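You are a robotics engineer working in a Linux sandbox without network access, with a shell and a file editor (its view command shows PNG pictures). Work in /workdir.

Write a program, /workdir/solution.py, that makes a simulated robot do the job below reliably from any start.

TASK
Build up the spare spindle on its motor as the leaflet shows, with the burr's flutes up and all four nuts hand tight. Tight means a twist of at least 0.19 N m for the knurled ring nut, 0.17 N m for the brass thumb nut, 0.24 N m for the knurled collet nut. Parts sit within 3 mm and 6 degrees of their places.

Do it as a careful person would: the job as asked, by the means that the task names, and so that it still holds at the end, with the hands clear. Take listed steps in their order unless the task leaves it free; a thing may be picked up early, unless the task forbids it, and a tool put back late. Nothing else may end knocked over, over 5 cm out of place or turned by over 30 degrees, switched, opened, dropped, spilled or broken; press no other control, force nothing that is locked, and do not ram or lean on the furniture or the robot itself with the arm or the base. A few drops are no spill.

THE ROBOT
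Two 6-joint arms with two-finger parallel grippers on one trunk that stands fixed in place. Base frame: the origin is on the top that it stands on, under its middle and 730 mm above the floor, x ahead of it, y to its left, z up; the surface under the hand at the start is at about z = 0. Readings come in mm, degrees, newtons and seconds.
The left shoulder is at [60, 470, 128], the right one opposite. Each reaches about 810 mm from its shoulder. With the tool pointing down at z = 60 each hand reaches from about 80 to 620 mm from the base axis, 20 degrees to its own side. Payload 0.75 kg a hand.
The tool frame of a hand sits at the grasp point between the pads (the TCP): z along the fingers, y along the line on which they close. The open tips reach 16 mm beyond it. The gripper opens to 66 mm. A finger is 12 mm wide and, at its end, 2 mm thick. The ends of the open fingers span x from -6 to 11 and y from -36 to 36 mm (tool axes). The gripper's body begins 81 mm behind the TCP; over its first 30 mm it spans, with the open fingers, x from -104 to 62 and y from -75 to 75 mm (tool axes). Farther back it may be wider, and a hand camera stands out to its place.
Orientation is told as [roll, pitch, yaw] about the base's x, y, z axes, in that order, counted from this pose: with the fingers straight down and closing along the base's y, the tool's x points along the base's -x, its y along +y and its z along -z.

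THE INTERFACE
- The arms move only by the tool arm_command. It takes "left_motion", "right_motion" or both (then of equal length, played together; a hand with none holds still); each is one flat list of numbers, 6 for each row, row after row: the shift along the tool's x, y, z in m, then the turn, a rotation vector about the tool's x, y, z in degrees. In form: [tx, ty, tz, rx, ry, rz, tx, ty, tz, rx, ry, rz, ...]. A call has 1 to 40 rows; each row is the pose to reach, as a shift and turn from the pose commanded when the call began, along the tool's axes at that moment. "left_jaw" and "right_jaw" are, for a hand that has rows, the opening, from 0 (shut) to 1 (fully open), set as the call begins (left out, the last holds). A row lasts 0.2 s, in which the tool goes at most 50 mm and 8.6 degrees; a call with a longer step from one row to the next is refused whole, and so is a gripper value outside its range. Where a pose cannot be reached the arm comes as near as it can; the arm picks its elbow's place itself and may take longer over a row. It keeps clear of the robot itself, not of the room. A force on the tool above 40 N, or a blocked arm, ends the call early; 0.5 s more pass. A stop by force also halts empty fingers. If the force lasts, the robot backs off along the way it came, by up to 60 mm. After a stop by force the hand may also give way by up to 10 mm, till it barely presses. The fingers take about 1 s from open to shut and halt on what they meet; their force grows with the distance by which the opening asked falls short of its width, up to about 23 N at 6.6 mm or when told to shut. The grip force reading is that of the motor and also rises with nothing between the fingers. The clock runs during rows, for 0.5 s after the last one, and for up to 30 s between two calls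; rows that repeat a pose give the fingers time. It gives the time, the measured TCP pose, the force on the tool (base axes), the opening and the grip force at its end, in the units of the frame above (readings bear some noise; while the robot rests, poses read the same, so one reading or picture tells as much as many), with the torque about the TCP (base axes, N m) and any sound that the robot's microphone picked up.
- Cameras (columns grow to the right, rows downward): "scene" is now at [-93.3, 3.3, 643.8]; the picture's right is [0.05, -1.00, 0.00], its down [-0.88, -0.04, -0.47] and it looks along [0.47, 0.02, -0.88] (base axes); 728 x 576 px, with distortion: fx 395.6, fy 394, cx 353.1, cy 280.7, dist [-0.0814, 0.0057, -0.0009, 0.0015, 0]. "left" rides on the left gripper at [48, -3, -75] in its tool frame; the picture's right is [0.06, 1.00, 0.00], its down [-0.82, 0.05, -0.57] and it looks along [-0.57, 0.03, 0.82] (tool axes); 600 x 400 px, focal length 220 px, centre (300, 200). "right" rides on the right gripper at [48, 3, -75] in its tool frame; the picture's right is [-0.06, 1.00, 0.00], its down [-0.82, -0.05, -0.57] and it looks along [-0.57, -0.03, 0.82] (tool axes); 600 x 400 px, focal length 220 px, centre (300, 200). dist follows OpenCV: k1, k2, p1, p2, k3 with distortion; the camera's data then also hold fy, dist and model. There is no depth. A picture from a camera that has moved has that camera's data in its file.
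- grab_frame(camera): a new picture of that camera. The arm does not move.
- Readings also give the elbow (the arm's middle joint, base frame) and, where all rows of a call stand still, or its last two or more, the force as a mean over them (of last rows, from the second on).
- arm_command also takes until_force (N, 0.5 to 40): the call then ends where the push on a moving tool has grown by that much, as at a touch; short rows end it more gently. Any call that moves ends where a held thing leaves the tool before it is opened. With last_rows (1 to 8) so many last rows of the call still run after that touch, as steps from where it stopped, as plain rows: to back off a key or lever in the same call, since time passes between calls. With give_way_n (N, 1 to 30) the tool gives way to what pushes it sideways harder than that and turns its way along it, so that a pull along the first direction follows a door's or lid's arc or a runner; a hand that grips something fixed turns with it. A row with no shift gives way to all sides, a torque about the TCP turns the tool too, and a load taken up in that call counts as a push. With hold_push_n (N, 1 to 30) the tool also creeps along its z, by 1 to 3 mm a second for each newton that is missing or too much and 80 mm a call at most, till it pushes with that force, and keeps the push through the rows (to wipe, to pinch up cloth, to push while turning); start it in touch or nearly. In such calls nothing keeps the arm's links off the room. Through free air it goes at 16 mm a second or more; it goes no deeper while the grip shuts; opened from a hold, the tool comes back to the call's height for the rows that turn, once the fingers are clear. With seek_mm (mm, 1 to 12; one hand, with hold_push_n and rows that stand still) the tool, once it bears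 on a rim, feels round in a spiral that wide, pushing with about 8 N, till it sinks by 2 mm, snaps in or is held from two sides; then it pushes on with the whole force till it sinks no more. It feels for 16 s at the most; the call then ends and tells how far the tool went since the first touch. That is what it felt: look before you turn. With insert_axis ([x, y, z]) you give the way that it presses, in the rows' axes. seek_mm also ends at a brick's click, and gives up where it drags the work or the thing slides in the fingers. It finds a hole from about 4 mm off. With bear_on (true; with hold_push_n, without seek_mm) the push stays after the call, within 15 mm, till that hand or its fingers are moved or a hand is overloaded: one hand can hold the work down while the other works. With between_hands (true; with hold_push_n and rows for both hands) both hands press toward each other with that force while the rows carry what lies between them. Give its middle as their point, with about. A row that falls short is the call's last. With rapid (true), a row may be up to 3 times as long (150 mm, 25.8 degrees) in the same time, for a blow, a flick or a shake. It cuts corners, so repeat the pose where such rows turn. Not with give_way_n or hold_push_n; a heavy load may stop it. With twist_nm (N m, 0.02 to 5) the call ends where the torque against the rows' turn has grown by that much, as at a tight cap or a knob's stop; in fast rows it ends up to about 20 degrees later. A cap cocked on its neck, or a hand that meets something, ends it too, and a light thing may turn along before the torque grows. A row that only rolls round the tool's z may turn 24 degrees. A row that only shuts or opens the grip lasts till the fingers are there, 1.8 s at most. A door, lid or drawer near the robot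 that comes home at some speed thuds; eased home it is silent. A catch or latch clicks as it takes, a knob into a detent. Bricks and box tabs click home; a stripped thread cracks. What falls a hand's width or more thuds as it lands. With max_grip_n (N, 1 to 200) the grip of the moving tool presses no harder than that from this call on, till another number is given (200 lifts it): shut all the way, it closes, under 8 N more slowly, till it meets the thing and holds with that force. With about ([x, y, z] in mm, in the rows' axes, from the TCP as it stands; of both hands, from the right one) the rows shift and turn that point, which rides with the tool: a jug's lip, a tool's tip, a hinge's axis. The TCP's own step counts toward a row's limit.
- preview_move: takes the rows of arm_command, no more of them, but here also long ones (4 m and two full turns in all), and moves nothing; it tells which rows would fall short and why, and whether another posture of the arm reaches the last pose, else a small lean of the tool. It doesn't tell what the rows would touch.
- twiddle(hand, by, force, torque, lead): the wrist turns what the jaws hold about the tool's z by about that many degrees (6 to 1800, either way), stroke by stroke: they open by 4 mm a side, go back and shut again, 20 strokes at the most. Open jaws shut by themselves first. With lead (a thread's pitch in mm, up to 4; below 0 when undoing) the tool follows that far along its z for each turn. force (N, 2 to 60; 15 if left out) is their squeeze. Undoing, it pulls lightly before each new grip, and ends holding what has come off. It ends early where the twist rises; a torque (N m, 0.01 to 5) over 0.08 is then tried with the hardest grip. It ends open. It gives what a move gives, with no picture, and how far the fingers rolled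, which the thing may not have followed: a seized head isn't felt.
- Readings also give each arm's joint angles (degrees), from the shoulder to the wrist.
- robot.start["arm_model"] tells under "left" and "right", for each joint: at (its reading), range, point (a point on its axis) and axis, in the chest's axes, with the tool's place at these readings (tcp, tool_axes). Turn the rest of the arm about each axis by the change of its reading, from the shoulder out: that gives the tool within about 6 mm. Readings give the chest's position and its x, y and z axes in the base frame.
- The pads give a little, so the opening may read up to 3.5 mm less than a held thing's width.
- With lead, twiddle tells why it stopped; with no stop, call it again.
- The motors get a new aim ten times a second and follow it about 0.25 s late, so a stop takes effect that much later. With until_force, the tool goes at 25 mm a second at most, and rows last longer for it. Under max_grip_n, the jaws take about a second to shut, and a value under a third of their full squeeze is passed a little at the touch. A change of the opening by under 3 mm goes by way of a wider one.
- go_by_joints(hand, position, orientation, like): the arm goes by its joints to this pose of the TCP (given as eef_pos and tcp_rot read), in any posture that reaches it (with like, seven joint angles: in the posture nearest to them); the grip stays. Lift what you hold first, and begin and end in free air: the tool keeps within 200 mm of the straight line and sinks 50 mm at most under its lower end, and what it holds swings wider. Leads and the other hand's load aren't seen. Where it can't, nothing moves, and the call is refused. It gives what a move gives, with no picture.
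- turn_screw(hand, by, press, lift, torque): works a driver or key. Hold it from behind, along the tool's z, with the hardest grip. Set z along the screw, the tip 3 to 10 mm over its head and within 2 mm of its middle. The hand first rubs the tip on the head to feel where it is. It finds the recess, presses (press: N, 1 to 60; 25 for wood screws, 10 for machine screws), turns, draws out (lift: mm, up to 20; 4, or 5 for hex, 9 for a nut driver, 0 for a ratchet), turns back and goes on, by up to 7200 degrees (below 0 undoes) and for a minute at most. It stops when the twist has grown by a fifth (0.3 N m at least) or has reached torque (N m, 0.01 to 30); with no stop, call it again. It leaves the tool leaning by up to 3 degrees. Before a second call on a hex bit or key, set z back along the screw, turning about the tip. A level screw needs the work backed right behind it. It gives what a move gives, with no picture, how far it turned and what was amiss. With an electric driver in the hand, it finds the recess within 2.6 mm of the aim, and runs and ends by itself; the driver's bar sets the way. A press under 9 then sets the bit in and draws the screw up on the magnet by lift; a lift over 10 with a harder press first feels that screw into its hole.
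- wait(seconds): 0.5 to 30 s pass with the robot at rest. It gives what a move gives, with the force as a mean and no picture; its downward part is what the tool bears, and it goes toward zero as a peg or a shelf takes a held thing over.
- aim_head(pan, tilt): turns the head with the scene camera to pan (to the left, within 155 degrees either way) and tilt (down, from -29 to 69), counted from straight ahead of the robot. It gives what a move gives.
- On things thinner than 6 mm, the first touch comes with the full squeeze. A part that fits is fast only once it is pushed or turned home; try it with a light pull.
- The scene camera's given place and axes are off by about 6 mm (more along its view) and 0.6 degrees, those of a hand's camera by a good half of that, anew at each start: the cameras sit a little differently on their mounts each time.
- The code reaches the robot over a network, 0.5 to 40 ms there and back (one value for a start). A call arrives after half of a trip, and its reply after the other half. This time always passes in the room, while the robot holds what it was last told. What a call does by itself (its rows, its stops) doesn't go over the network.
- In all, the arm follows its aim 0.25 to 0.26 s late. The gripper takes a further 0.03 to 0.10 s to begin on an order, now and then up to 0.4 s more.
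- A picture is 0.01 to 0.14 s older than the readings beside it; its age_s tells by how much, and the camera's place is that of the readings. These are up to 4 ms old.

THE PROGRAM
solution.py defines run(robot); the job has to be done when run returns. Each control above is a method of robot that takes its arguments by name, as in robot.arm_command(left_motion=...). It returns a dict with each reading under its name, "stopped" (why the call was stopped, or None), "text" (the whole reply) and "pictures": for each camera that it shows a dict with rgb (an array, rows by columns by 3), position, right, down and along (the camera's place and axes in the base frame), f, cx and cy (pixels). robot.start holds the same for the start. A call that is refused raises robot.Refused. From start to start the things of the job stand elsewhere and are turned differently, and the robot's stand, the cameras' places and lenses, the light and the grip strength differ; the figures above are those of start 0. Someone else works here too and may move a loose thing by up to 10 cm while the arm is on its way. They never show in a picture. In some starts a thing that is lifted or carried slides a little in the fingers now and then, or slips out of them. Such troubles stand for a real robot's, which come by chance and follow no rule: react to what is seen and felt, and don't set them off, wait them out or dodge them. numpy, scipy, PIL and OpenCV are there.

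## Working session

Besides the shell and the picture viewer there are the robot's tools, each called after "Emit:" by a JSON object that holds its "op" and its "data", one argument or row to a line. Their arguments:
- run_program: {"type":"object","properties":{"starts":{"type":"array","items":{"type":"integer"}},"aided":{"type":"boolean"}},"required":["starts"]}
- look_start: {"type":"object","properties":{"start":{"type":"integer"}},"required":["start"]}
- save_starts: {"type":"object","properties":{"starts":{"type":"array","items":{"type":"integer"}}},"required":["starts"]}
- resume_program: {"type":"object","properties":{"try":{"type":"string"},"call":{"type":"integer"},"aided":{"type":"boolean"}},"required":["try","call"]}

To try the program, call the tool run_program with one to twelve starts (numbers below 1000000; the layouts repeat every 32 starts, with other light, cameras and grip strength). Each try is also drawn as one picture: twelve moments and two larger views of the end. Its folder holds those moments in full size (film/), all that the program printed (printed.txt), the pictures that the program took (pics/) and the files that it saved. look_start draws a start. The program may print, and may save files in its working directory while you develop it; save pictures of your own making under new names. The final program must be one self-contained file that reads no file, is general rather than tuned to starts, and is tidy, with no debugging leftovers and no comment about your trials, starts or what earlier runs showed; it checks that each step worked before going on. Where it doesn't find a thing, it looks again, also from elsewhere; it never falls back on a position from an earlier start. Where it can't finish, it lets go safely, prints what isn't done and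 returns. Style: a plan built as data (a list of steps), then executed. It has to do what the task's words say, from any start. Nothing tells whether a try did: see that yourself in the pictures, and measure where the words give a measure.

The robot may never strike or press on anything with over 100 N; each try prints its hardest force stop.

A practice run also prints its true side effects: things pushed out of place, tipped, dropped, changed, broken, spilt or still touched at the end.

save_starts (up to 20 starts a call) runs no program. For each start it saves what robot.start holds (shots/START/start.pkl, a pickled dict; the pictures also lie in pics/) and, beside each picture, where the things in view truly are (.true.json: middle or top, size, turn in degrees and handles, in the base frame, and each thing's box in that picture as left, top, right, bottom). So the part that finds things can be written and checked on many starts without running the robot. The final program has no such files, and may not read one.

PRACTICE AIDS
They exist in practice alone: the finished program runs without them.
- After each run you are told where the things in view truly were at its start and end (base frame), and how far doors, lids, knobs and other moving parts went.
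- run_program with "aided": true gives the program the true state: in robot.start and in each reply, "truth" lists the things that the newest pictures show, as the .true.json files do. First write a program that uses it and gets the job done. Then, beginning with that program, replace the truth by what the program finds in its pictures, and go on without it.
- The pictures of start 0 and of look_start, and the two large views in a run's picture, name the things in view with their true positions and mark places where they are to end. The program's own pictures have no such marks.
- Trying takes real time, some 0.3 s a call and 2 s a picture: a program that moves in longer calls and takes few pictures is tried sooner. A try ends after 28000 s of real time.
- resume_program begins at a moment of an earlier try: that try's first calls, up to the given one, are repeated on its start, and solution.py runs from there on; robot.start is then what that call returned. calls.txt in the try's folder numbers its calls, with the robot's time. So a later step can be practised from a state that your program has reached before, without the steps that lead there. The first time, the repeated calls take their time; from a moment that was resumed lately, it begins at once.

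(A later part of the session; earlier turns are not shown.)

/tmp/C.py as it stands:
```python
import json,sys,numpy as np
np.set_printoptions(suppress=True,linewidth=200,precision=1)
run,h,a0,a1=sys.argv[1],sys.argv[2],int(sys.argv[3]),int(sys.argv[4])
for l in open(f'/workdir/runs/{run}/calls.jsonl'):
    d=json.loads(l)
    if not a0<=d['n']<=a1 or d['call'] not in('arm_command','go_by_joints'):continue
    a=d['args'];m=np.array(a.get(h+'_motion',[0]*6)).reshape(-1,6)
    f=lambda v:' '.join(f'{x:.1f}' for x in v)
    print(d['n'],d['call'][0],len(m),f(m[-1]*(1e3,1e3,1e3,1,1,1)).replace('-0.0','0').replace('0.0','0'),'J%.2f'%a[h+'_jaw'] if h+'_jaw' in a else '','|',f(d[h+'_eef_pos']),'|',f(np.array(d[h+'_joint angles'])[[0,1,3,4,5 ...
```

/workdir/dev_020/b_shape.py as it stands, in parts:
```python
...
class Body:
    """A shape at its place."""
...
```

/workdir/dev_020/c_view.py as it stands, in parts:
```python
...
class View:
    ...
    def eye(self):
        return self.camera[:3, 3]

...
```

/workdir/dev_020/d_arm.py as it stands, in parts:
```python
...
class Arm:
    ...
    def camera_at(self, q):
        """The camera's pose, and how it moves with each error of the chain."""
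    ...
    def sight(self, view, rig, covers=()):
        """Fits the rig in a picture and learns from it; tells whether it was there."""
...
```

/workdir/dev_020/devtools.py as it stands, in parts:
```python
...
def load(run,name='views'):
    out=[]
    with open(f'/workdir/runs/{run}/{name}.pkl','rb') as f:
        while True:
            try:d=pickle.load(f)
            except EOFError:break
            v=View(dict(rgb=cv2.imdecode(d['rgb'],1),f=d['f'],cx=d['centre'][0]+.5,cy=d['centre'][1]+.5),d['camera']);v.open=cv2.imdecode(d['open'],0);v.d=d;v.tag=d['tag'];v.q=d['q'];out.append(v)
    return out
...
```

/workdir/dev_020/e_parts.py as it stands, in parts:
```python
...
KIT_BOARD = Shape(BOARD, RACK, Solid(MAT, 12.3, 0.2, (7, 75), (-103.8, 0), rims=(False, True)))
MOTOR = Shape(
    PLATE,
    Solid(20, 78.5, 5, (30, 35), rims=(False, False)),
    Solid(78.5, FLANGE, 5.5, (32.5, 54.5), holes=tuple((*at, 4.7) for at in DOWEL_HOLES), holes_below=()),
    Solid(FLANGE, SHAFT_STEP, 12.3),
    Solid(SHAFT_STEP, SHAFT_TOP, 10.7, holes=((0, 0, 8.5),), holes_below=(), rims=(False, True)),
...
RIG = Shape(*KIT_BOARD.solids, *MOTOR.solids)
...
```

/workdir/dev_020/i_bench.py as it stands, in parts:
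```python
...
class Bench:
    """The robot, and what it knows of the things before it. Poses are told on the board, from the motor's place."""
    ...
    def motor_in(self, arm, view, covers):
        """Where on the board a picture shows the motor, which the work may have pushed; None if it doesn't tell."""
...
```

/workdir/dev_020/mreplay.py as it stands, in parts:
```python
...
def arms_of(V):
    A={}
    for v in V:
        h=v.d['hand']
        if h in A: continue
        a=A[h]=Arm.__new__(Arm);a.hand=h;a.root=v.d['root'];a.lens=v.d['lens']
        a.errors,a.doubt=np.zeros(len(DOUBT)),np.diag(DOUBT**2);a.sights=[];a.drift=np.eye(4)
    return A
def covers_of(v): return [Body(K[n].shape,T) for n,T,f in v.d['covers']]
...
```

```bash
cd /workdir; ls -la --time-style=full-iso runs/020_start122 | cut -c24-; for s in 101 107 108 113 117 120 16 20 23 28 8; do echo $s $(tail -1 runs/020_start$s/log.txt | cut -c1-100) $(ls -la runs/020_start$s/looks.pkl | cut -d' ' -f5); done; cat dev/mreplay.py; cat runner.txt dev/runner.txt 2>/dev/null; cat dev/build.py
```

```text
nt     4096 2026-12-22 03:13:03.397688851 +0000 .
nt     4096 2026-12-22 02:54:13.953649925 +0000 ..
nt   243135 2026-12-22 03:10:45.113684085 +0000 calls.jsonl
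nt     5453 1970-01-01 00:00:00.000000000 +0000 calls.txt
nt     4096 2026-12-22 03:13:02.945688835 +0000 film
nt  1345745 1970-01-01 00:00:00.000000000 +0000 film.png
nt     8527 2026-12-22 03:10:39.093683878 +0000 log.txt
nt 27918651 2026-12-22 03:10:45.145684086 +0000 looks.pkl
nt    12288 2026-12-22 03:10:45.087606459 +0000 pics
nt        0 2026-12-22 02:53:23.641682121 +0000 printed.txt
nt   118882 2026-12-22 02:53:22.219932879 +0000 solution.py
nt 37211660 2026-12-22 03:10:39.093683878 +0000 views.pkl
101 [ 2760] END cpu 219 (1452.2, 918) 32353103
107 [ 3030] END cpu 227 (1420.1, 925) 33408554
108 [ 2583] END cpu 168 (1319.5, 877) 33041187
113 [ 2497] END cpu 140 (1221.5, 831) 26751311
117 [ 2617] END cpu 172 (1342.8, 900) 30524900
120 [ 3217] END cpu 341 (1714.3, 1003) 43099344
16 [ 2987] END cpu 301 (1633.9, 1057) 40761181
20 [ 2880] END cpu 302 (1507.4, 918) 36363574
23 [ 3084] END cpu 349 (1630.8, 967) 37807082
28 [ 2923] END cpu 257 (1556.9, 963) 33568962
8 [ 424] END cpu 65 (197.5, 70) 9117428
import os,sys;sys.path.insert(0,'/workdir/dev');os.chdir('/tmp')
from devtools import *
K={k.name:k for k in KINDS}
def arms_of(V):
    A={}
    for v in V:
        h=v.d['hand']
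        if h in A: continue
        a=A[h]=Arm.__new__(Arm);a.hand=h;a.root=v.d['root'];a.lens=v.d['lens']
        a.errors,a.doubt=np.zeros(len(DOUBT)),np.diag(DOUBT**2);a.sights=[];a.drift=np.eye(4)
    return A
def covers_of(v): return [Body(K[n].shape,T) for n,T,f in v.d['covers']]
if __name__=='__main__':
  for run in sys.argv[1:]:
    V=load(run,'looks');A=arms_of(V);board,motor=Body(KIT_BOARD,np.eye(4)),Body(MOTOR,np.eye(4));print('--',run)
    for v in V:
        a=A[v.d['hand']];covers=covers_of(v);camera,moves=a.camera_at(v.q);v.camera=camera
        near=norm(v.eye-motor.middle)<300 and len(a.sights)>4
        if near:
            floor=spread_about(spread_of(.2,.2,.2,.05,.05,.05),camera);spread=moves@a.doubt@moves.T+floor
            b=fit(board,[v],4*spread,covers+[motor],(3,2,1.5),spacing=4)
            C=np.linalg.inv(np.linalg.inv(4*spread)+b.sharpness)
            P=spread_of(3,3,0.01,0.01,0.01,2)
            m=fit(Body(MOTOR,b.T),[v],C+P,covers,(4,3,2,1.5),spacing=4)
            d=between(b.T,m.T);S=C+np.linalg.inv(0.3*m.sharpness+np.linalg.inv(100*(C+P)))
            G=P@np.linalg.inv(P+S);e=G@d;sd=np.sqrt(np.diag(P-G@P))
            print(v.d['n'],v.d['hand'][0],(v.d['load'] or '-')[-6:],f'b {b.share:.2f} {b.count} m {m.share:.2f} {m.count}',e[[0,1,5]].round(1),sd[[0,1,5]].round(1),v.d['truth'] and v.d['truth'][0][:2],v.d['truth'] and v.d['truth'][1])
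        a.sight(v,Body(RIG,np.eye(4)),covers);v.__dict__.pop('grain',None)

_run=run
_init=Fitter.__init__
def _dev_init(s,robot):
    L=[t for t in robot.truth.values() if t['name']=='spindle motor']
    s.m=np.array(L[0]['centre'])*(1,1,0) if L else np.zeros(3)
    robot.last=getattr(robot.__dict__,'get')('last',[]);robot.fitter=s
    _init(s,robot)
Fitter.__init__=_dev_init
def run(robot):
    robot=Rec(robot)
    try: _run(robot)
    except Exception:
        import traceback;log(traceback.format_exc());print(traceback.format_exc()[-600:])
    log('END cpu',round(time.process_time()),robot.fitter.now())
"""build.py dev|final [steps] -> /workdir/solution.py"""
import sys,re,os
os.chdir('/workdir/dev')
F='a_geom b_shape c_view d_arm e_parts f_plan g_find h_grip i_bench j_work k_main'.split()
def text(dev):
    out=[]
    for f in F:
        L=[l for l in open(f+'.py').read().split('\n') if not re.match(r'from [a-k]_\w+ import \*',l) and (dev or not l.endswith('# dev'))]
        out.append('\n'.join(L).strip('\n'))
    return re.sub(r'\n{4,}','\n\n\n','\n\n\n'.join(out))+'\n'
if sys.argv[1]=='final':
    open('/workdir/solution.py','w').write(text(False))
else:
    d=open('devtools.py').read();d=d[:d.index('def seed(b)')]
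    d='\n'.join(l for l in d.split('\n') if not l.startswith(('from k_main','import a_geom','sys.path.insert')))
    extra=open(sys.argv[2]).read() if len(sys.argv)>2 else ''
    open('/workdir/solution.py','w').write(text(True)+d+open('runner.txt').read()+extra)
```

```bash
cd /workdir; cat dev/c_view.py
```

```text
from b_shape import *

# ---------------------------------------------------------------- pictures


class View:
    """One picture, and where its camera stood."""

    def __init__(self, picture, camera):
        self.f, self.centre = picture["f"], np.array([picture["cx"], picture["cy"]]) - 0.5
        self.camera = camera
        rgb = np.ascontiguousarray(picture["rgb"][:, :, :3])
        if picture.get("dist") is not None:
            given, plain = (np.array([[self.f, 0, self.centre[0]], [0, fy, self.centre[1]], [0, 0, 1]])
                            for fy in (picture.get("fy", self.f), self.f))
            rgb = cv2.undistort(rgb, given, np.array(picture["dist"], float), None, plain)
        self.rgb = rgb
        self.soft = cv2.GaussianBlur(rgb.astype(np.float32), (0, 0), 0.6)
        self.size = np.array(rgb.shape[1::-1])
        self.unmask()

    @property
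    def eye(self):
        return self.camera[:3, 3]

    def project(self, points):
        q = carry(inv(self.camera), points)
        return np.where(q[..., 2:] > 5, q[..., :2] / np.maximum(q[..., 2:], 5) * self.f + self.centre, -1e4)

    def rays(self, uv):
        uv = (np.asarray(uv, float) - self.centre) / self.f
        return np.concatenate([uv, np.ones_like(uv[..., :1])], -1) @ self.camera[:3, :3].T

    def on_level(self, uv, z):
        rays = self.rays(uv)
        return self.eye + rays * (z - self.eye[2]) / np.minimum(rays[..., 2:], -1e-6)

    def read(self, image, uv):
        u, v = (np.clip(uv[..., k] + 0.5, 0, self.size[k] - 1).astype(np.int32) for k in (0, 1))
        return image[v, u]

    def outline(self, points, grow=0):
        """A mask of the hull of the points."""
        uv, mask = self.project(points), np.zeros_like(self.open)
        uv = np.clip(uv[uv[:, 0] > -1e4], -9000, 9000)
        if len(uv) > 2:
            hull = cv2.convexHull(uv.round().astype(np.int32))
            cv2.fillConvexPoly(mask, hull, 1)
            cv2.polylines(mask, [hull], True, 1, 2 * grow + 1)
        return mask

    def shows(self, points, covers=()):
        seen = self.read(self.open, self.project(points)) > 0
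        for body in covers:
            if seen.any():
                seen[seen] = ~body.hides(points[seen], self.eye)
        return seen

    def unmask(self):
        self.open = np.pad(np.ones(self.size[::-1] - 8, np.uint8), 4)
        self.__dict__.pop("grain", None)

    def discount(self, bodies, covers=()):
        """Masks the edges of these bodies, so that they do not pass for those of other things."""
        lines = np.zeros_like(self.open)
        for body in bodies:
            for uv in self.project(carry(body.T, self.trace(body, [*bodies, *covers], 1.5)[0])):
                cv2.circle(lines, uv.round().astype(int).tolist(), 2, 1, -1)
        self.open = self.open & (1 - lines)
        self.__dict__.pop("grain", None)

    def grain(self):
        """At each pixel a vector: its length tells how clear the edge is, its angle is twice the edge's."""
        light = np.log(cv2.GaussianBlur(self.soft, (0, 0), 0.7) + 25)
        plain = light.mean(2, keepdims=True)
        light = 0.6 * plain + 4 * (light - plain)
        gx, gy = (cv2.Sobel(light, -1, k, 1 - k, scale=1 / 8) for k in (1, 0))
        xx, yy, xy = (cv2.transform(a * b, np.ones((1, 3))) for a, b in ((gx, gx), (gy, gy), (gx, gy)))
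        scale = self.open / (xx + yy + 0.05 ** 2)
        return cv2.GaussianBlur(cv2.merge([(xx - yy) * scale, 2 * xy * scale]), (0, 0), 1.0)

    def tones(self):
        """The picture with changes of hue, which shadows do not make, brought out."""
        light = np.log(self.soft + 25)
        return 0.8 * self.soft.mean(2, keepdims=True) + 400 * (light - light.mean(2, keepdims=True))

    def trace(self, body, covers=(), spacing=3.0):
        """The body's edges that this picture should show, in the body's frame."""
        eye = carry(inv(body.T), self.eye)
        step = 1.2 ** round(math.log(max(spacing * norm(eye - body.shape.middle) / self.f, 1.0), 1.2))
        points, tangents = body.shape.edges(eye, step)
        keep = self.shows(carry(body.T, points), covers)
        return points[keep], tangents[keep]

    def linearise(self, T, points, tangents):
        """Pixels and normals of edge points, and how the pixels move as the body is nudged."""
        X = inv(self.camera) @ T
        q = carry(X, points)
        depth = np.maximum(q[:, 2:], 5)
        flat = q[:, :2] / depth
        by_shift = (X[None, :2, :3] - flat[:, :, None] * X[2, :3]) * (self.f / depth)[:, :, None]
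        by_turn = np.radians(np.cross(points[:, None], by_shift))
        along = unit((by_shift * tangents[:, None]).sum(2))
        return flat * self.f + self.centre, along[:, ::-1] * (1, -1), np.concatenate([by_shift, by_turn], 2)

    def nearest_edges(self, uv, normals, reach):
        """For each pixel the way along its normal to an edge, and how clear that edge is."""
        s = np.arange(-reach - 1, reach + 1.01, 0.5)
        at = (uv[:, None] + s[None, :, None] * normals[:, None]).astype(np.float32)
        colours = cv2.remap(self.tones, at, None, cv2.INTER_CUBIC, borderMode=cv2.BORDER_REPLICATE)
        slope = norm(colours[:, 2:] - colours[:, :-2], axis=2)
        peak = (slope[:, 1:-1] >= slope[:, 2:]) & (slope[:, 1:-1] > slope[:, :-2])
        merit = peak * np.minimum(slope[:, 1:-1], 25) * np.exp(-(s[2:-2] / reach) ** 2)
        i, k = np.arange(len(uv)), merit.argmax(1) + 1
        before, top, after = slope[i, k - 1], slope[i, k], slope[i, k + 1]
        way = s[k + 1] + 0.25 * (before - after) / np.minimum(before - 2 * top + after, -1e-6)
        return np.clip(way, -reach, reach), np.clip((top - 2) / 8, 0, 1) * (merit.max(1) > 0)


def edge_scores(body, views, steps, covers=(), spacing=4.0):
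    """For each nudge of the body, how much edge lies under its edges; and how many points were tried."""
    scores, count = np.zeros(len(steps)), 0
    for view in views:
        points, tangents = view.trace(body, covers, spacing)
        uv, normals, moves = view.linearise(body.T, points, tangents)
        twice = np.c_[normals[:, 0] ** 2 - normals[:, 1] ** 2, 2 * normals[:, 0] * normals[:, 1]].astype(np.float32)
        if len(points):
            moved = cv2.gemm(steps.astype(np.float32), moves.reshape(-1, 6).T.astype(np.float32), 1, None, 0)
            found = cv2.remap(view.grain, moved.reshape(len(steps), -1, 2) + uv.astype(np.float32), None, cv2.INTER_NEAREST)
            scores += np.einsum("mnk,nk->m", found, twice)
        count += len(points)
    return scores, count


@dataclass
class Fit:
    T: np.ndarray
    sharpness: np.ndarray     # inverse covariance that the edges alone give
    share: float              # of the edge points that were found
    count: int


def fit(body, views, spread, covers=(), reaches=(4, 3, 2, 1.5), start=None, spacing=3.0):
    """Lays the body's edges on those of the pictures; `spread` is the covariance of body.T."""
    T, belief = body.T if start is None else start, np.linalg.inv(spread)
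    for index, reach in enumerate(reaches):
        if index in (0, len(reaches) - 2):
            traces = [(view, *view.trace(Body(body.shape, T), covers, spacing)) for view in views]
        rows = []
        for view, points, tangents in traces:
            if len(points):
                uv, normals, moves = view.linearise(T, points, tangents)
                rows.append(((moves * normals[:, :, None]).sum(1), *view.nearest_edges(uv, normals, reach)))
        if not rows:
            return Fit(T, np.zeros((6, 6)), 0.0, 0)
        J, way, clear = (np.concatenate(part) for part in zip(*rows))
        step, pull = np.zeros(6), belief @ between(T, body.T)
        for _ in range(5):
            weight = clear / (1 + ((way - J @ step) / (0.2 + reach / 4)) ** 2) ** 2
            sharpness = J.T @ (J * weight[:, None])
            step = np.linalg.solve(sharpness + belief, J.T @ (weight * way) + pull)
        T = nudged(T, step)
    return Fit(T, sharpness, float(np.mean(clear * (np.abs(way - J @ step) < 0.7))), len(way))


def scatter(spread, count):
    """Nudges drawn from a covariance, the same ones at each call."""
    return np.random.default_rng(0).multivariate_normal(np.zeros(6), spread, count, method="eigh")


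def spread_of(*sigmas):
    return np.diag(np.square(np.array(sigmas, float)))


def spread_about(spread, T):
    """A covariance of nudges of the pose T, told as nudges of the frame that T is given in."""
    R = T[:3, :3]
    A = np.block([[R, np.radians(np.cross(T[:3, 3], R.T).T)], [np.zeros((3, 3)), R]])
    return A @ spread @ A.T
```

```bash
cd /workdir; cat dev/g_find.py
```

```text
from f_plan import *

# ---------------------------------------------------------------- finding things


def head_view(robot, gaze):
    robot.aim_head(pan=gaze[0], tilt=gaze[1])
    picture = robot.grab_frame(camera="scene")["pictures"]["scene"]
    return View(picture, camera_of(picture))


def find_motor(view):
    """The motor's pose in the base frame, from a head picture placed in that frame; None if it isn't seen."""
    r, g, b = np.moveaxis(view.soft, 2, 0)
    blue = cv2.morphologyEx(((b > 1.35 * r + 4) & (b > 1.12 * g)).astype(np.uint8), cv2.MORPH_CLOSE, np.ones((9, 9)))
    _, _, stats, middles = cv2.connectedComponentsWithStats(blue)
    best = None
    for k in 1 + np.argsort(-stats[1:, cv2.CC_STAT_AREA])[:3]:
        body = Body(RIG, shift(*view.on_level(middles[k], 20)[:2]) @ shift(25))
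        for size, swing_ in ((60, 12), (12, 3), (4, 1)):
            steps = np.array([(x, y, 0, 0, 0, a) for x in np.linspace(-size, size, 21)
                              for y in np.linspace(-size, size, 21) for a in np.linspace(-swing_, swing_, 9)])
            body.T = nudged(body.T, steps[edge_scores(body, [view], steps, spacing=6)[0].argmax()])
        found = fit(body, [view], spread_of(8, 8, 8, 0.7, 0.7, 2), reaches=(5, 4, 3, 2, 1.5))
        if best is None or found.share * found.count > best.share * best.count:
            best = found
    return best.T if best and best.share > 0.3 else None


def find_leaflet(view):
    """The pose of the leaflet's foot, behind the board, from the rim of its white sheet; None if it isn't seen."""
    points, out = SHEET.solids[0].outline(0, 0, 25)
    white, at = view.soft.min(2), np.array([190.0, 0.0, 0.0])
    for half, step, width in (((60, 420, 6), (6, 6, 2), 6), ((6, 6, 2), (1, 1, 0.25), 3)):
        tries = at + np.array(list(itertools.product(*(np.arange(-h, h + 0.1, s) for h, s in zip(half, step)))))
        poses = np.array([pose(rz(a), (x, y, 0)) @ SHEET_LEAN for x, y, a in tries])
        inner, outer = (view.read(white, view.project(np.einsum("mij,nj->mni", poses[:, :3, :3], points + side * out)
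                                                      + poses[:, None, :3, 3])) for side in (-width, width))
        scores = np.clip((inner - outer) / 25, -0.5, 1).mean(1)
        at = tries[scores.argmax()]
    return pose(rz(at[2]), (*at[:2], 0)) @ shift(-2.5) if scores.max() > 0.45 else None


def downhill(xy, radius):
    """The way down if there is a step in the ground within the radius, else None."""
    ways = level(np.arange(0, 360, 15))[:, :2]
    heights = ground(xy + ways * radius)
    return heading((heights.mean() - heights) @ ways) if np.ptp(heights) else None


def tipped(azimuth, tilt):
    return turn(level(azimuth + 90) * tilt)


def stances(kind, xy, askew):
    """The ways a part may rest here, each as (rotation, whether it rests flat); askew, it leans on some other thing."""
    slope = downhill(xy, kind.shape.radius + 5)
    ends = (0,) if kind.either_way or kind in (SHIELD, BURR) else (0, 180)
    spins = [rz(a) for a in ((0,) if kind.round else range(0, 180, 12))]
    found = [(ry(end) @ spin, True) for end in ends for spin in spins]
    if kind is not SHIELD:
        found += [(tipped(a, kind.lying) @ rz(a + roll), True) for a in range(0, 180 if kind.either_way else 360, 15)
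                  for roll in ((0,) if kind.round else (-15, 0, 15))]
    if askew or slope is not None:
        tilts = {SHIELD: (12,) if askew else (8,), HOUSING: (15,)}.get(kind, (15, 30, 48, 68))
        ways = (0,) if not kind.round else (0, -30, 30, 180, 150, 210) if kind.width < 20 else (0, -30, 30)
        found += [(tipped(azimuth, tilt) @ ry(end) @ spin, False) for tilt in tilts for end in ends for spin in spins
                  for azimuth in (range(0, 360, 36) if askew else np.add(ways, slope))]
    return found


def resting_spread(part, shift_=3.0, turn_=6.0):
    """How far a part may be from where it is thought to rest; one that rests flat keeps its height and tilt."""
    tilt = 1.5 if 0.03 < abs(part.T[2, 2]) < 0.5 else 0.4
    spread = spread_of(shift_, shift_, 0.3, tilt, tilt, turn_) if part.flat else spread_of(*[shift_] * 3, *[turn_] * 3)
    return spread_about(spread, inv(part.T) @ pose(p=part.middle)) + spread_of(0, 0, 0, 0, 0, turn_)


def evidence(part, views, covers, steps=np.zeros((1, 6))):
    """How much the pictures speak for a part, at each of some nudges."""
    scores, count = edge_scores(part, views, steps, covers, 3.0)
    return scores - 0.2 * count


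def refined(part, views, covers, shift_=3.0, turn_=6.0):
    """The part laid on the edges of the pictures, and scored by those that it meets and misses."""
    spread, start = resting_spread(part, shift_, turn_), part.T
    for size in (1.0, 0.1):
        steps = scatter(spread * size, 500)
        start = nudged(start, steps[edge_scores(Body(part.shape, start), views, steps, covers, 3.0)[0].argmax()])
    found = fit(part, views, 2 * spread, covers, (3, 2, 1.5, 1.5), start)
    part.T, part.share = found.T, found.share
    part.score = found.count * (found.share - 0.35 + 0.04 * part.flat)
    return part


def locate(kind, views, xy, radius, covers, askew=False, tries=4):
    """The likeliest pose of a part of this kind near xy; the views come with the best one first."""
    span = np.arange(-radius, radius + 0.1, max(1.5, radius / 8))
    grid = np.array([(x, y, z) for x in span for y in span for z in (0, -4, 4)])
    rough = []
    for R, flat in stances(kind, xy, askew):
        part = Part(kind, rested(kind.shape, R, xy))
        ways = grid[::3] if flat else grid
        if flat:
            ways = np.c_[ways[:, :2], ground(xy + ways[:, :2]) - carry(part.T, kind.shape.skin(4)[0])[:, 2].min()]
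        scores = evidence(part, views[:3], (), np.c_[ways @ R, np.zeros_like(ways)])
        rough.append((scores.max(), shift(*ways[scores.argmax()]) @ part.T, flat))
    rough.sort(key=lambda entry: -entry[0])
    chosen = [(shift(*BURR_HOLE, MAT), False)] if kind is BURR and norm(np.subtract(xy, BURR_HOLE)) < radius + 15 else []
    for _, T, flat in rough:
        if all(angle(T[:3, 2], other[:3, 2]) > 25 or not kind.round and angle(T[:3, 0], other[:3, 0]) > 15 for other, _ in chosen):
            if len(chosen) < tries or flat and abs(T[2, 2]) > 0.99 and len(chosen) < tries + 2:
                chosen.append((T, flat))
    near = carry(chosen[0][0], np.array(list(itertools.product(*np.linspace(kind.shape.low - 8, kind.shape.high + 8, 4).T))))
    covers = [body for body in covers if not all(view.shows(near, [body]).sum() == view.shows(near).sum() for view in views)]
    return max((refined(Part(kind, T, flat), views, covers) for T, flat in chosen), key=lambda part: part.score)


CELL = 3.0
FIELD = np.stack(np.meshgrid(np.arange(-321, 340, CELL), np.arange(-522, 520, CELL), indexing="ij"), -1)
PLACES = np.dstack([FIELD, ground(FIELD.reshape(-1, 2)).reshape(FIELD.shape[:2])])

# In this order the parts are looked for: the colour that gives them away, and the size of the patch that it makes.
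CLUES = (("red", 20, (BEARING,)), ("blue", 18, (RING_NUT,)), ("orange", 17, (DUST_RING,)), ("purple", 5, (BURR,)),
         ("brass", 15, (SPACER, THUMB_NUT)), ("black", 38, (SHIELD,)), ("odd", 30, (HOUSING,)),
         ("odd", 8, (COLLET_NUT, COLLET, DOWEL)), ("upright", 0, (DOWEL,)))
SURE = 0.62               # a share of its edges that leaves little doubt about a part


@functools.lru_cache(24)
def tints(view):
    """Masks of the colours that the parts have; the green mat serves to judge them."""
    mat = PLACES[::4, ::4][PLACES[::4, ::4, 2] == MAT]
    mat = mat[view.shows(mat + UP, [Body(RIG, np.eye(4))])]
    green = np.median(view.read(view.soft, view.project(mat)), 0) if len(mat) > 40 else (130, 150, 135)
    r, g, b = np.moveaxis(np.log(view.soft / np.float32(green) + 0.03), 2, 0)
    red, blue, light = r - g, b - g, (r + g + b) / 3
    grey = (red > 0.045) & (red < 0.19) & (blue > 0.01) & (blue < 0.17) & (view.soft.max(2) < 245)
    edgy = cv2.morphologyEx((norm(view.grain, axis=2) > 0.3).astype(np.uint8), cv2.MORPH_CLOSE, np.ones((5, 5))) > 0
    return {"blue": (red < -0.12) & (blue > 0.3), "orange": (red > 0.42) & (blue < -0.2) & (blue > -1.15 * red),
            "brass": (blue < -0.38) & (blue < -1.3 * red), "red": (red > 0.38) & (np.abs(blue) < 0.14),
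            "purple": (red > 0.25) & (blue > 0.2), "black": grey & (light < -0.3), "odd": grey | edgy}


def bare(view, bodies):
    """A mask of where the picture should show nothing but the table, the mat and unknown things."""
    free = view.open & view.outline(np.r_[PLACES[::13, ::15], PLACES[::13, ::15] + 30 * UP].reshape(-1, 3))
    for body, solid in ((body, solid) for body in bodies for solid in body.shape.solids):
        if solid is not BOARD:
            free &= 1 - view.outline(carry(body.T, solid.hull), 4)
    rims = view.project(np.concatenate([BOARD.outline(BOARD.r, z, 1.0)[0] for z in (0, MAT / 2, MAT)]))
    u, v = rims[(rims > 0).all(1) & (rims < view.size - 1).all(1)].round().astype(int).T
    lines = np.zeros_like(free)
    lines[v, u] = 1
    return free & (1 - cv2.dilate(lines, np.ones((7, 7))))


def spots(views, bodies, colour, radius, count):
    """The places where most views agree on an unknown patch of this colour and size, the clearest first."""
    tally, seen = np.zeros((2, 2, *FIELD.shape[:2]))
    for view in views:
        free, near = bare(view, bodies), np.minimum(view.f / norm(PLACES - view.eye, axis=2), 1.0)
        for k, height in enumerate((5, 20)):
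            uv = view.project(PLACES + height * UP)
            seen[k] += near * view.read(free, uv)
            tally[k] += near * view.read(free & tints(view)[colour], uv)
    disc = cv2.getStructuringElement(cv2.MORPH_ELLIPSE, (2 * round(radius / CELL) + 1,) * 2).astype(float)
    votes = cv2.filter2D((tally / (seen + 0.2)).max(0), -1, disc / disc.sum(), borderType=cv2.BORDER_CONSTANT)
    found = []
    while len(found) < count and votes.max() > (0.25 if colour == "odd" else 0.04):
        found.append(FIELD.reshape(-1, 2)[votes.argmax()])
        votes[norm(FIELD - found[-1], axis=2) < radius + 16] = 0
    return found


def nearest_views(views, xy, covers, count=4):
    """The views that show a place best."""
    points = np.r_[xy, ground(np.array([xy]))] + np.array([(9, 0, 8), (-9, 0, 8), (0, 9, 8), (0, -9, 8), (0, 0, 20)])
    merits = [view.shows(points, covers).mean() * view.f / norm(view.eye - points[-1]) for view in views]
    return [views[k] for k in np.argsort(merits)[::-1][:count] if merits[k] > 0.3 * max(merits)]


def comb(kind, views, bodies, count):
    """The places where the edges of the pictures best suit a slim part that stands upright."""
    offsets = np.array(list(itertools.product(np.arange(-24, 24, 1.5), repeat=2)))
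    obstacles, found = Obstacles(bodies), []
    for xy in FIELD[8::16, 8::16].reshape(-1, 2):
        feet = np.c_[xy + offsets, ground(xy + offsets)]
        feet = feet[obstacles.distance(feet + 8 * UP) > kind.width / 2]
        if len(feet) and (near := nearest_views(views, xy, bodies[:1], 5)):
            part = Part(kind, shift(*xy, MAT))
            scores = evidence(part, near, (), np.c_[feet - part.T[:3, 3], 0 * feet])
            found.append((scores.max(), feet[scores.argmax(), :2]))
    return [xy for score, xy in sorted(found, key=lambda entry: -entry[0])[:count] if score > 0]


def suspects(views, bodies, colour, radius, count):
    """Places that are worth trying for parts of this colour."""
    if colour == "upright":
        return comb(DOWEL, views, bodies, count + 3)
    return [np.array(BURR_HOLE, float)] * (colour == "purple") + spots(views, bodies, colour, radius, count + 1 + 2 * (colour == "odd"))


def search(views, covers, known):
    """The parts of the kit that these pictures show, besides the known ones; and places that need a closer look."""
    parts, unclear = list(known), []
    for colour, radius, kinds in CLUES:
        lacking = {kind: kind.count - sum(part.kind is kind for part in parts) for kind in kinds}
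        count, options = sum(lacking.values()), []
        for xy in suspects(views, covers + parts, colour, radius, count) if count else ():
            sure = [part for part in options if part.share > SURE]
            if len(sure) >= count and len(kinds) == 1:
                break
            if not any(norm(part.middle[:2] - xy) < part.shape.radius + 6 for part in sure):
                if near := nearest_views(views, xy, covers):
                    options += [locate(kind, near, xy, 7 + radius / 2, covers + parts) for kind in kinds if lacking[kind]]
        for part in sorted(options, key=lambda part: -part.score):
            if lacking[part.kind] and not any(part.meets(other) for other in parts):
                if part.share > 0.42 and part.score > 18:
                    lacking[part.kind] -= 1
                    parts.append(part)
                elif part.score > 0:
                    unclear.append(part)
    return parts[len(known):], sorted(unclear, key=lambda part: -part.score)
```

```bash
cd /workdir; free -m; cat /sys/fs/cgroup/memory.max /sys/fs/cgroup/memory.events /sys/fs/cgroup/memory.peak 2>/dev/null; dmesg 2>/dev/null | tail -5; cat > /tmp/r122.py <<'E'
import sys;sys.path.insert(0,'/workdir/dev')
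from mreplay import *
import resource
V=load('020_start122','looks');A=arms_of(V)
b=Bench.__new__(Bench);b.motor,b.board=Body(MOTOR,np.eye(4)),Body(KIT_BOARD,np.eye(4))
for v in V:
    a=A[v.d['hand']];covers=covers_of(v);v.camera=a.camera_at(v.q)[0];t=time.time()
    m=b.motor_in(a,v,covers)
    a.sight(v,Body(RIG,np.eye(4)),covers)
    print(v.d['n'],m is not None,round(time.time()-t,1),resource.getrusage(0).ru_maxrss//1000,end=' | ',flush=True)
E
export OPENBLAS_NUM_THREADS=1; timeout 500 python /tmp/r122.py
```

```text
               total        used        free      shared  buff/cache   available
Mem:            3987         396        3373          13         482        3590
Swap:              0           0           0
8 False 0.2 493 | 10 False 0.1 495 | 12 False 0.1 499 | 14 False 0.1 501 | 16 False 0.2 509 | 19 False 0.1 519 | 21 False 0.1 519 | 23 False 0.1 523 | 25 False 0.1 527 | 27 False 0.1 531 | 29 False 0.2 538 | 32 False 0.2 544 | 41 True 0.3 616 | 58 True 0.3 647 | 61 False 0.2 647 | 63 True 0.3 647 | 65 False 0.1 647 | 68 False 0.2 647 | 75 False 0.1 647 | 86 False 0.1 647 | 88 False 0.1 647 | 90 False 0.1 647 | 92 False 0.2 647 | 94 False 0.2 647 | 99 True 0.2 648 | 101 False 0.1 648 | 103 False 0.1 648 | 105 False 0.2 648 | 107 True 0.2 648 | 110 False 0.2 648 | 112 False 0.2 648 | 114 False 0.1 648 | 116 False 0.1 648 | 118 True 0.2 658 | 120 False 0.1 658 | 122 False 0.2 658 | 124 False 0.1 658 | 126 False 0.1 658 | 128 True 0.3 734 | 133 True 0.2 734 | 135 False 0.1 734 | 137 False 0.1 734 | 139 False 0.1 734 | 141 True 0.3 734 | 144 False 0.2 734 | 146 False 0.3 734 | 148 False 0.1 734 | 150 False 0.1 734 | 152 True 0.3 734 | 154 False 0.1 734 | 156 False 0.2 734 | 158 False 0.1 734 | 160 True 0.4 794 | 165 True 0.2 794 | 167 False 0.1 794 | 169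 False 0.1 794 | 171 False 0.2 794 | 173 True 0.2 794 | 176 False 0.2 794 | 178 False 0.3 794 | 180 False 0.1 794 | 182 False 0.1 794 | 184 True 0.3 794 | 186 False 0.1 794 | 188 False 0.2 794 | 190 False 0.1 794 | 192 True 0.3 815 | 194 False 0.2 815 | 196 False 0.2 815 | 198 False 0.1 815 | 200 False 0.1 815 | 202 False 0.3 815 | 204 False 0.2 815 | 206 False 0.2 815 | 208 False 0.1 815 | 210 False 0.2 815 | 212 False 0.2 815 | 215 True 0.2 863 | 217 False 0.2 863 | 219 False 0.1 863 | 221 False 0.1 863 | 223 False 0.1 863 | 225 False 0.2 863 | 227 False 0.1 863 | 229 False 0.2 863 | 232 False 0.1 863 | 234 False 0.2 863 | 236 False 0.2 863 | 238 True 0.4 942 | 
```

```bash
cd /workdir; /tmp/L 020 8 | cut -c1-600 | tail -12; python /tmp/C.py 020_start8 right 62 72 | cut -c1-260; echo; /tmp/L 020 28 "^== knurled collet nut" | cut -c1-220 | head -70
```

```text
 inspect steel dowel [-259.74 -401.84 3.55] 90 True 0.65 21 TRUE [-100. 4. 27.] tilt 0 yaw -67.0
 inspect steel dowel [-131.43 -462.48 3.51] 90 True 0.64 4 TRUE [-100. 4. 27.] tilt 0 yaw -67.0
 inspect steel dowel [-139.82 -450.58 3.56] 90 True 0.91 13 TRUE [-100. 4. 27.] tilt 0 yaw -67.0
 inspect steel dowel [-138.84 -451.65 3.65] 90 True 0.77 16 TRUE [-100. 4. 27.] tilt 0 yaw -67.0
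 found [] unclear [('el dowel', [38.0, -66.0, 16.0], 15), ('el dowel', [-284.0, -404.0, 3.0], 12)]
 inspect steel dowel [ 40.99 -68.19 31.02] 68 False 0.64 8 TRUE [121. 61. 27.] tilt 0 yaw -40.0
 inspect steel dowel [ 43.62 -64.2 27.57] 59 False 0.67 17 TRUE [121. 61. 27.] tilt 0 yaw -40.0
 inspect steel dowel [ 44.71 -66.1 15.44] 90 True 0.9 18 TRUE [121. 61. 27.] tilt 0 yaw -40.0
 inspect steel dowel [-283.81 -403.82 3.51] 90 True 0.61 8 TRUE [-100. 4. 27.] tilt 0 yaw -67.0
 inspect steel dowel [-284.45 -407.28 3.45] 90 True 0.51 10 TRUE [-100. 4. 27.] tilt 0 yaw -67.0
 # 68 arm_command right hand out of reach, approached as far as the arm can: row 23 (row 23: the arm would meet the robot's body; short by 1.0 mm and 3.0 degrees)
END cpu 65 (197.5, 70)
62 a 29 3.8 -3.5 84.9 -35.1 4.2 157.1 J1.00 | 355.6 -49.3 79.0 | 45.4 41.4 59.5 25.3 88.9 62.3 | 3 1 2 0.07 66.0
64 a 29 236.3 -420.4 33.9 48.6 1.2 -131.0 J1.00 | -2.7 -365.0 136.7 | 117.1 -33.6 139.2 2.3 89.1 -3.2 | -1 3 1 0.0 66.0
66 a 26 -31.9 -39.5 47.9 -7.7 -24.3 -120 J1.00 | 19.4 -330.7 79.9 | 86.6 -18.5 143.4 14.5 77.0 -158.4 | 0 5 0 0.0 66.0
68 a 30 -23.3 1.7 5.5 -2.7 13.2 161.3 J1.00 | 10.1 -348.3 92.1 | 95.5 -20.6 142.5 11.0 82.1 -10.7 | 0 0 2 0.0 66.0
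69 g 1 0 0 0 0 0 0  | 10.2 -348.5 91.9 | 95.5 -20.6 142.5 11.0 82.1 -10.7 | 2 0 3 0.0 66.0
70 a 18 200.9 -158.3 -167.0 -3.5 -31.1 89.1 J1.00 | 235.7 -432.9 273.4 | 11.7 -34.7 112.3 0.3 100.1 -0.4 | 0 0 -3 0.03 66.0

== knurled collet nut (1275.5, 812)
 inspect knurled collet nut [ 45.88 -260.84 23.87] 0 True 0.79 69 TRUE [ 45. -261. 24.] tilt 0 yaw 125.0
 grip knurled collet nut right 1.0 lean 20 [ 6.45 0. 22.42] to [0 0] 1 [ 45. 4. 127. -17. 34. 44.] [65. 26. 54. -0. 82. 4.]
 close 0.82 [-0.44 0.13 0.07 -0.06 -0.05 0. ] 0.79 TRUE [ 45. -261. 24.] tilt 0 yaw 125.0
 at [-0.59 -0.22 0.14 -0.03 -0.02 0.17] [0.2, 0.5, -3.3]
 shut 30.9 [-1.08 -1.01 -0.32 0.13 -0.11 0.64]
 fits ([-0.1, -0.2, 0.4, -0.2, 0.8, 0.0], 0.78) ([-0.1, -0.2, 0.4, -0.2, 0.8, 0.0], 0.78) 0.85
 held foot [ -0.39 0.52 272.67] mid [ -0.17 0.79 284.66] 1.6 TRUE [ -1. 0. 285.] tilt 1 yaw 169.0
 down 5.6 [ 0.6 -0.43] 264.9 [6.8, 11.9, 5.4] 0.9
 down 4.0 [ 0.61 -0.17] 260.9 [5.6, 12.6, 5.4] 0.9
 down 5.1 [ 0.51 -0.02] 255.7 [5.8, 12.1, 5.8] 0.9
 down 4.6 [ 0.32 -0.36] 251.1 [6.5, 12.7, 4.9] 0.9
 down 3.9 [ 0.12 -0.8 ] 247.2 [5.9, 12.5, 4.2] 0.9
 down 4.1 [ 0.52 -0.13] 243.1 [5.8, 11.6, 4.1] 0.9
 down 4.6 [ 0.12 -0.77] 238.5 [5.6, 11.6, 4.3] 0.9
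 down 14.7 [-1.22 -0.04] 223.8 [5.0, 10.3, 3.7] 0.2
 down 2.0 [-0.72 0.15] 221.8 [4.8, 9.4, 2.9] 0.3
 down 3.9 [-0.72 -0.49] 217.9 [4.7, 8.8, 3.2] 0.4
 down 2.8 [-0.73 -0.2 ] 215.1 [4.9, 10.8, 3.2] 0.4
 down 0.5 [-0.54 -0.19] 214.6 [4.3, 9.8, 4.6] 0.4
 down 2.1 [ 0.06 -0.29] 212.5 [4.8, 11.7, 4.7] 0.8
 down -0.0 [ 0.05 -0.28] 212.5 [5.5, 11.5, 3.6] 0.9
 sits 0.48 0.81 [ -0.05 0.11 212.63] 1.2
 TRUE [ 0. 0. 225.] tilt 0 yaw 166.0 (1314.8, 842)
 TROUBLE the left arm cannot reach there (1330.5, 849)
 sits 0.49 0.78 [ 0.21 -0.25 213.27] 0.6
 TRUE [ 0. 0. 225.] tilt 0 yaw 164.0 (1340.4, 853)
 hover 0 [0.5 0.15 3.5 ] 0.8
 W 0.1 ran 259 212.2 [0.1 0.3 3.5] 31.1 0.04
 hover 0 [0.02 0.03 3.12] 0.8
 W 0.1 ran 259 211.1 [0.1 0.4 4.4] 30.3 0.03
 hover 0 [0.43 0.33 1.64] 0.9
 W 0.1 ran 260 210.0 [0.5 0.1 5.1] 31.1 0.08
 hover 0 [0.38 0.21 0.97] 1.0
 W 0.1 ran 259 209.0 [0.3 0. 5.8] 30.4 0.06
 TROUBLE the left arm cannot reach there (1387.8, 880)
 sits 0.83 0.83 [ 0.22 -0.17 208.14] 0.4
 TRUE [ 0. 0. 221.] tilt 0 yaw -164.0 (1397.9, 884)
 TROUBLE the left arm cannot reach there (1408.3, 890)
 sits 0.85 0.85 [ 0.07 0.03 208.95] 0.4
 TRUE [ 0. 0. 221.] tilt 0 yaw -121.0 (1418.2, 894)
 TROUBLE the left arm cannot reach there (1427.9, 900)
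 sits 0.84 0.84 [ 0.11 -0.47 208.22] 0.4
 TRUE [ 0. 0. 221.] tilt 0 yaw -168.0 (1438.0, 904)
 TROUBLE the left arm cannot reach there (1447.7, 910)
 sits 0.81 0.85 [ 0.02 -0.16 209.18] 0.3
 TRUE [ 0. 0. 221.] tilt 0 yaw -87.0 (1457.9, 914)
 TROUBLE the left arm cannot reach there (1467.8, 920)
 sits 0.82 0.82 [ 0.17 -0.31 208.97] 0.6
 TRUE [ 0. 0. 221.] tilt 0 yaw -1.0 (1477.9, 924)
 TROUBLE the left arm cannot reach there (1487.7, 930)
 sits 0.81 0.83 [ -0.16 -0.19 209.15] 0.8
 TRUE [ 0. 0. 221.] tilt 0 yaw -35.0 (1497.5, 934)
 TROUBLE the left arm cannot reach there (1507.4, 940)
 sits 0.84 0.84 [ 0.09 -0.06 209.59] 0.7
 TRUE [ 0. 0. 222.] tilt 0 yaw 60.0 (1517.7, 944)
 TROUBLE the left arm cannot reach there (1527.4, 950)
 sits 0.58 0.82 [ -0.01 -0.38 210. ] 0.4
 TRUE [ 0. 0. 222.] tilt 0 yaw 152.0 (1537.6, 954)
 TROUBLE the left arm cannot reach there (1547.4, 960)
END cpu 257 (1556.9, 963)
```

```bash
cd /workdir; python /tmp/C.py 020_start28 left 843 892 | cut -c1-200; grep -n "out of reach" runs/020_start*/log.txt | cut -c1-250
```

```text
843 a 1 0 0 0 0 0 0  | 235.0 433.5 274.7 | 12.1 -35.2 112.3 -0.3 99.9 0.2 | 0 0 0 0.01 65.8
844 a 17 -134.1 -379.2 -7.5 9.6 -11.2 51.9 J1.00 | 290.4 31.0 277.4 | 61.8 20.1 54.0 1.2 91.9 -2.3 | 4 -9 5 -0.02 65.8
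846 a 1 0 0 0 0 0 0 J0.67 | 290.7 30.8 275.6 | 61.8 20.0 54.5 1.2 91.4 -2.3 | 5 -9 4 0.02 43.8
847 a 8 6.7 -0.6 49.6 0.2 15.4 0.3  | 291.5 29.0 235.8 | 62.0 33.1 39.6 0.8 107.9 -2.4 | -5 10 -5 -0.02 43.8
848 a 1 0 0 0 0 0 0 J0.59 | 291.6 28.9 236.1 | 62.0 33.2 39.5 0.8 107.9 -2.4 | -3 6 -3 0.0 38.6
849 a 6 0 0 0 0 0 -132.4  | 292.0 27.9 235.9 | 62.0 33.4 39.2 0.8 107.8 129.4 | 1 -1 2 0.01 38.6
850 a 8 -50.6 3.9 -21.6 0.8 0.6 0.3  | 307.9 73.2 249.4 | 57.6 24.4 51.7 0.9 104.3 125.2 | 5 -8 2 0.01 38.6
851 a 2 0 0 0 0 0 0 J1.00 | 307.9 73.3 249.5 | 57.6 24.4 51.6 0.9 104.3 125.2 | -1 2 -2 0.01 65.4
852 a 24 19.6 24.0 -20.8 32.6 -15.1 128.4 J1.00 | 277.2 70.5 277.2 | 60.5 0.0 85.4 2.4 65.8 -3.8 | -1 2 -1 0.0 65.4
854 a 9 -34.4 -5.2 17.5 0.2 15.0 0.2 J1.00 | 290.1 32.2 279.8 | 61.8 19.8 54.1 1.1 92.0 -2.5 | -4 6 -5 -0.01 65.4
856 a 1 0 0 0 0 0 0 J0.67 | 290.0 32.0 279.8 | 61.9 19.8 54.1 1.1 92.0 -2.5 | -1 1 0 -0.05 43.6
857 a 8 12.2 0.6 46.3 0.4 15.1 -0.1  | 290.0 31.4 233.2 | 62.0 32.2 41.7 0.7 107.1 -2.4 | -4 8 -3 -0.02 43.6
858 a 1 0 0 0 0 0 0 J0.59 | 290.3 31.0 231.7 | 62.0 32.3 42.0 0.7 106.8 -2.4 | 3 -5 3 -0.02 38.6
859 a 6 0 0 0 0 0 -132.4  | 290.2 31.0 231.9 | 62.1 32.3 41.9 0.7 106.9 130.0 | 0 0 1 0.02 38.6
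860 a 1 0 0 0 0 0 0 J0.00 | 290.2 30.7 231.9 | 62.1 32.3 41.9 0.7 106.8 130.1 | 0 -1 2 -0.01 31.1
861 a 12 0 0 0 0 0 -100  | 290.8 31.4 230.8 | 61.9 32.5 41.8 0.7 107.0 -129.1 | 0 0 0 0.04 31.1
862 a 1 0 0 0 0 0 0 J0.59 | 290.8 31.4 230.8 | 61.9 32.5 41.8 0.8 107.0 -129.7 | -2 4 -2 0.04 39.0
863 a 12 0 0 0 0 0 100.4  | 290.7 31.1 231.2 | 61.9 32.5 41.6 0.8 107.0 129.6 | 1 -3 2 0.02 39.0
864 a 1 0 0 0 0 0 0 J0.00 | 290.3 31.0 231.4 | 62.0 32.5 41.6 0.8 107.1 129.6 | 0 0 3 -0.02 30.3
865 a 12 0 0 0 0 0 -100  | 290.8 31.5 230.6 | 62.0 32.5 41.8 0.7 107.0 -129.7 | -1 0 1 0.03 30.3
866 a 1 0 0 0 0 0 0 J0.59 | 291.3 30.4 230.4 | 62.0 32.5 41.8 0.7 106.7 -129.9 | 1 -3 2 0.04 39.3
867 a 12 0 0 0 0 0 100.2  | 290.3 30.8 231.6 | 62.0 32.6 41.6 0.9 107.1 129.2 | 2 -3 2 -0.01 39.3
868 a 1 0 0 0 0 0 0 J0.00 | 290.2 30.8 231.6 | 62.0 32.6 41.6 0.9 107.1 129.5 | -2 2 0 -0.02 31.1
869 a 12 0 0 0 0 0 -100  | 291.2 31.2 230.3 | 62.0 32.4 42.0 0.6 106.8 -130.1 | 3 -6 9 0.08 31.1
870 a 1 0 0 0 0 0 0 J0.59 | 291.4 30.7 230.0 | 62.0 32.6 41.8 0.7 106.8 -130.1 | 0 1 -1 0.01 39.0
871 a 12 0 0 0 0 0 99.9  | 290.4 30.9 231.2 | 62.0 32.6 41.6 0.9 107.2 129.1 | 1 -2 1 0.03 39.0
872 a 1 0 0 0 0 0 0 J0.00 | 290.3 30.8 231.2 | 62.0 32.6 41.5 0.9 107.2 129.3 | -4 8 0 -0.05 30.9
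873 a 12 0 0 0 0 0 -100  | 291.0 31.1 229.9 | 62.0 32.6 41.8 0.7 107.0 -129.9 | 2 -1 0 0.06 30.4
874 a 1 0 0 0 0 0 0 J0.59 | 290.6 31.9 230.4 | 62.0 32.6 41.6 0.7 107.3 -130.2 | -3 6 -4 0.03 39.2
875 a 12 0 0 0 0 0 99.8  | 290.1 30.4 229.8 | 62.0 32.6 41.7 0.9 106.9 129.4 | 2 -2 1 -0.03 39.2
876 a 1 -7.6 7.0 0.2 0.8 0.3 0.2  | 288.2 37.0 221.4 | 62.0 29.7 48.4 0.6 103.2 129.4 | 8 -13 4 -0.04 40.1
877 a 1 3.2 -2.7 -5.9 1.5 1.8 0  | 289.4 34.6 227.6 | 61.9 28.6 49.0 0.7 101.5 129.4 | 5 -10 4 0.03 39.5
878 a 1 -0.5 0.9 -0.1 0.7 0.7 0  | 288.5 35.2 228.4 | 61.9 27.3 51.0 0.9 99.7 129.4 | 5 -10 4 0.02 39.5
879 a 1 -0.3 -0.3 -0.2 0.9 0.6 -0.1  | 288.1 35.0 228.5 | 61.9 26.4 52.5 1.0 98.2 129.4 | 5 -10 4 0.02 39.5
880 a 1 7.2 -12.1 1.0 -3.2 -2.8 0  | 293.1 26.2 237.6 | 61.9 34.0 37.8 1.1 108.5 129.4 | -5 9 -5 0.0 39.8
881 a 8 -49.6 7.1 -22.4 0.7 0.6 0  | 309.3 70.6 250.9 | 57.5 25.2 50.1 1.3 105.0 125.1 | 6 -9 4 -0.01 39.6
882 a 2 0 0 0 0 0 0 J1.00 | 309.3 70.7 251.0 | 57.5 25.2 50.1 1.3 105.0 125.1 | 0 2 -2 0.02 66.3
883 a 24 19.1 25.2 -18.5 32.3 -15.1 128.7 J1.00 | 276.6 70.1 277.0 | 60.6 0.0 85.4 2.3 65.8 -3.7 | -1 3 -2 0.0 66.3
885 a 9 -32.1 -5.0 22.2 0.2 15.1 0.2 J1.00 | 289.8 31.7 275.1 | 61.9 19.8 55.0 0.9 91.4 -2.4 | -4 8 -5 0.03 66.3
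887 a 1 0 0 0 0 0 0 J0.67 | 289.8 31.6 275.3 | 61.9 19.8 54.9 0.9 91.5 -2.4 | -4 6 -5 -0.03 44.0
888 a 8 5.5 3.7 42.2 0.4 14.4 -0.2  | 294.1 27.0 233.1 | 61.8 33.2 40.1 0.8 106.9 -2.4 | -5 9 -6 0.02 44.0
889 a 1 0 0 0 0 0 0 J0.59 | 294.3 27.0 233.4 | 61.8 33.3 39.9 0.8 107.0 -2.4 | 0 1 1 0.02 38.9
890 a 6 0 0 0 0 0 -132.4  | 293.1 26.8 232.5 | 61.9 33.8 39.2 0.9 107.7 129.6 | -5 7 -3 -0.02 39.5
891 a 8 -48.8 6.5 -21.4 0.3 0.3 0.4  | 308.0 71.2 245.1 | 57.7 25.1 51.3 1.1 104.6 125.6 | 6 -9 4 -0.03 39.6
892 a 2 0 0 0 0 0 0 J1.00 | 307.5 72.0 245.8 | 57.7 25.1 51.2 1.1 104.8 125.5 | -4 6 -4 0.01 66.0
runs/020_start8/log.txt:5:[  259]   # 32 arm_command right hand out of reach, approached as far as the arm can: row 22 (row 22: the arm would meet the robot's body; short by 6.0 mm and 5.0 degrees)
runs/020_start8/log.txt:16:[  420]   # 68 arm_command right hand out of reach, approached as far as the arm can: row 23 (row 23: the arm would meet the robot's body; short by 1.0 mm and 3.0 degrees)
```

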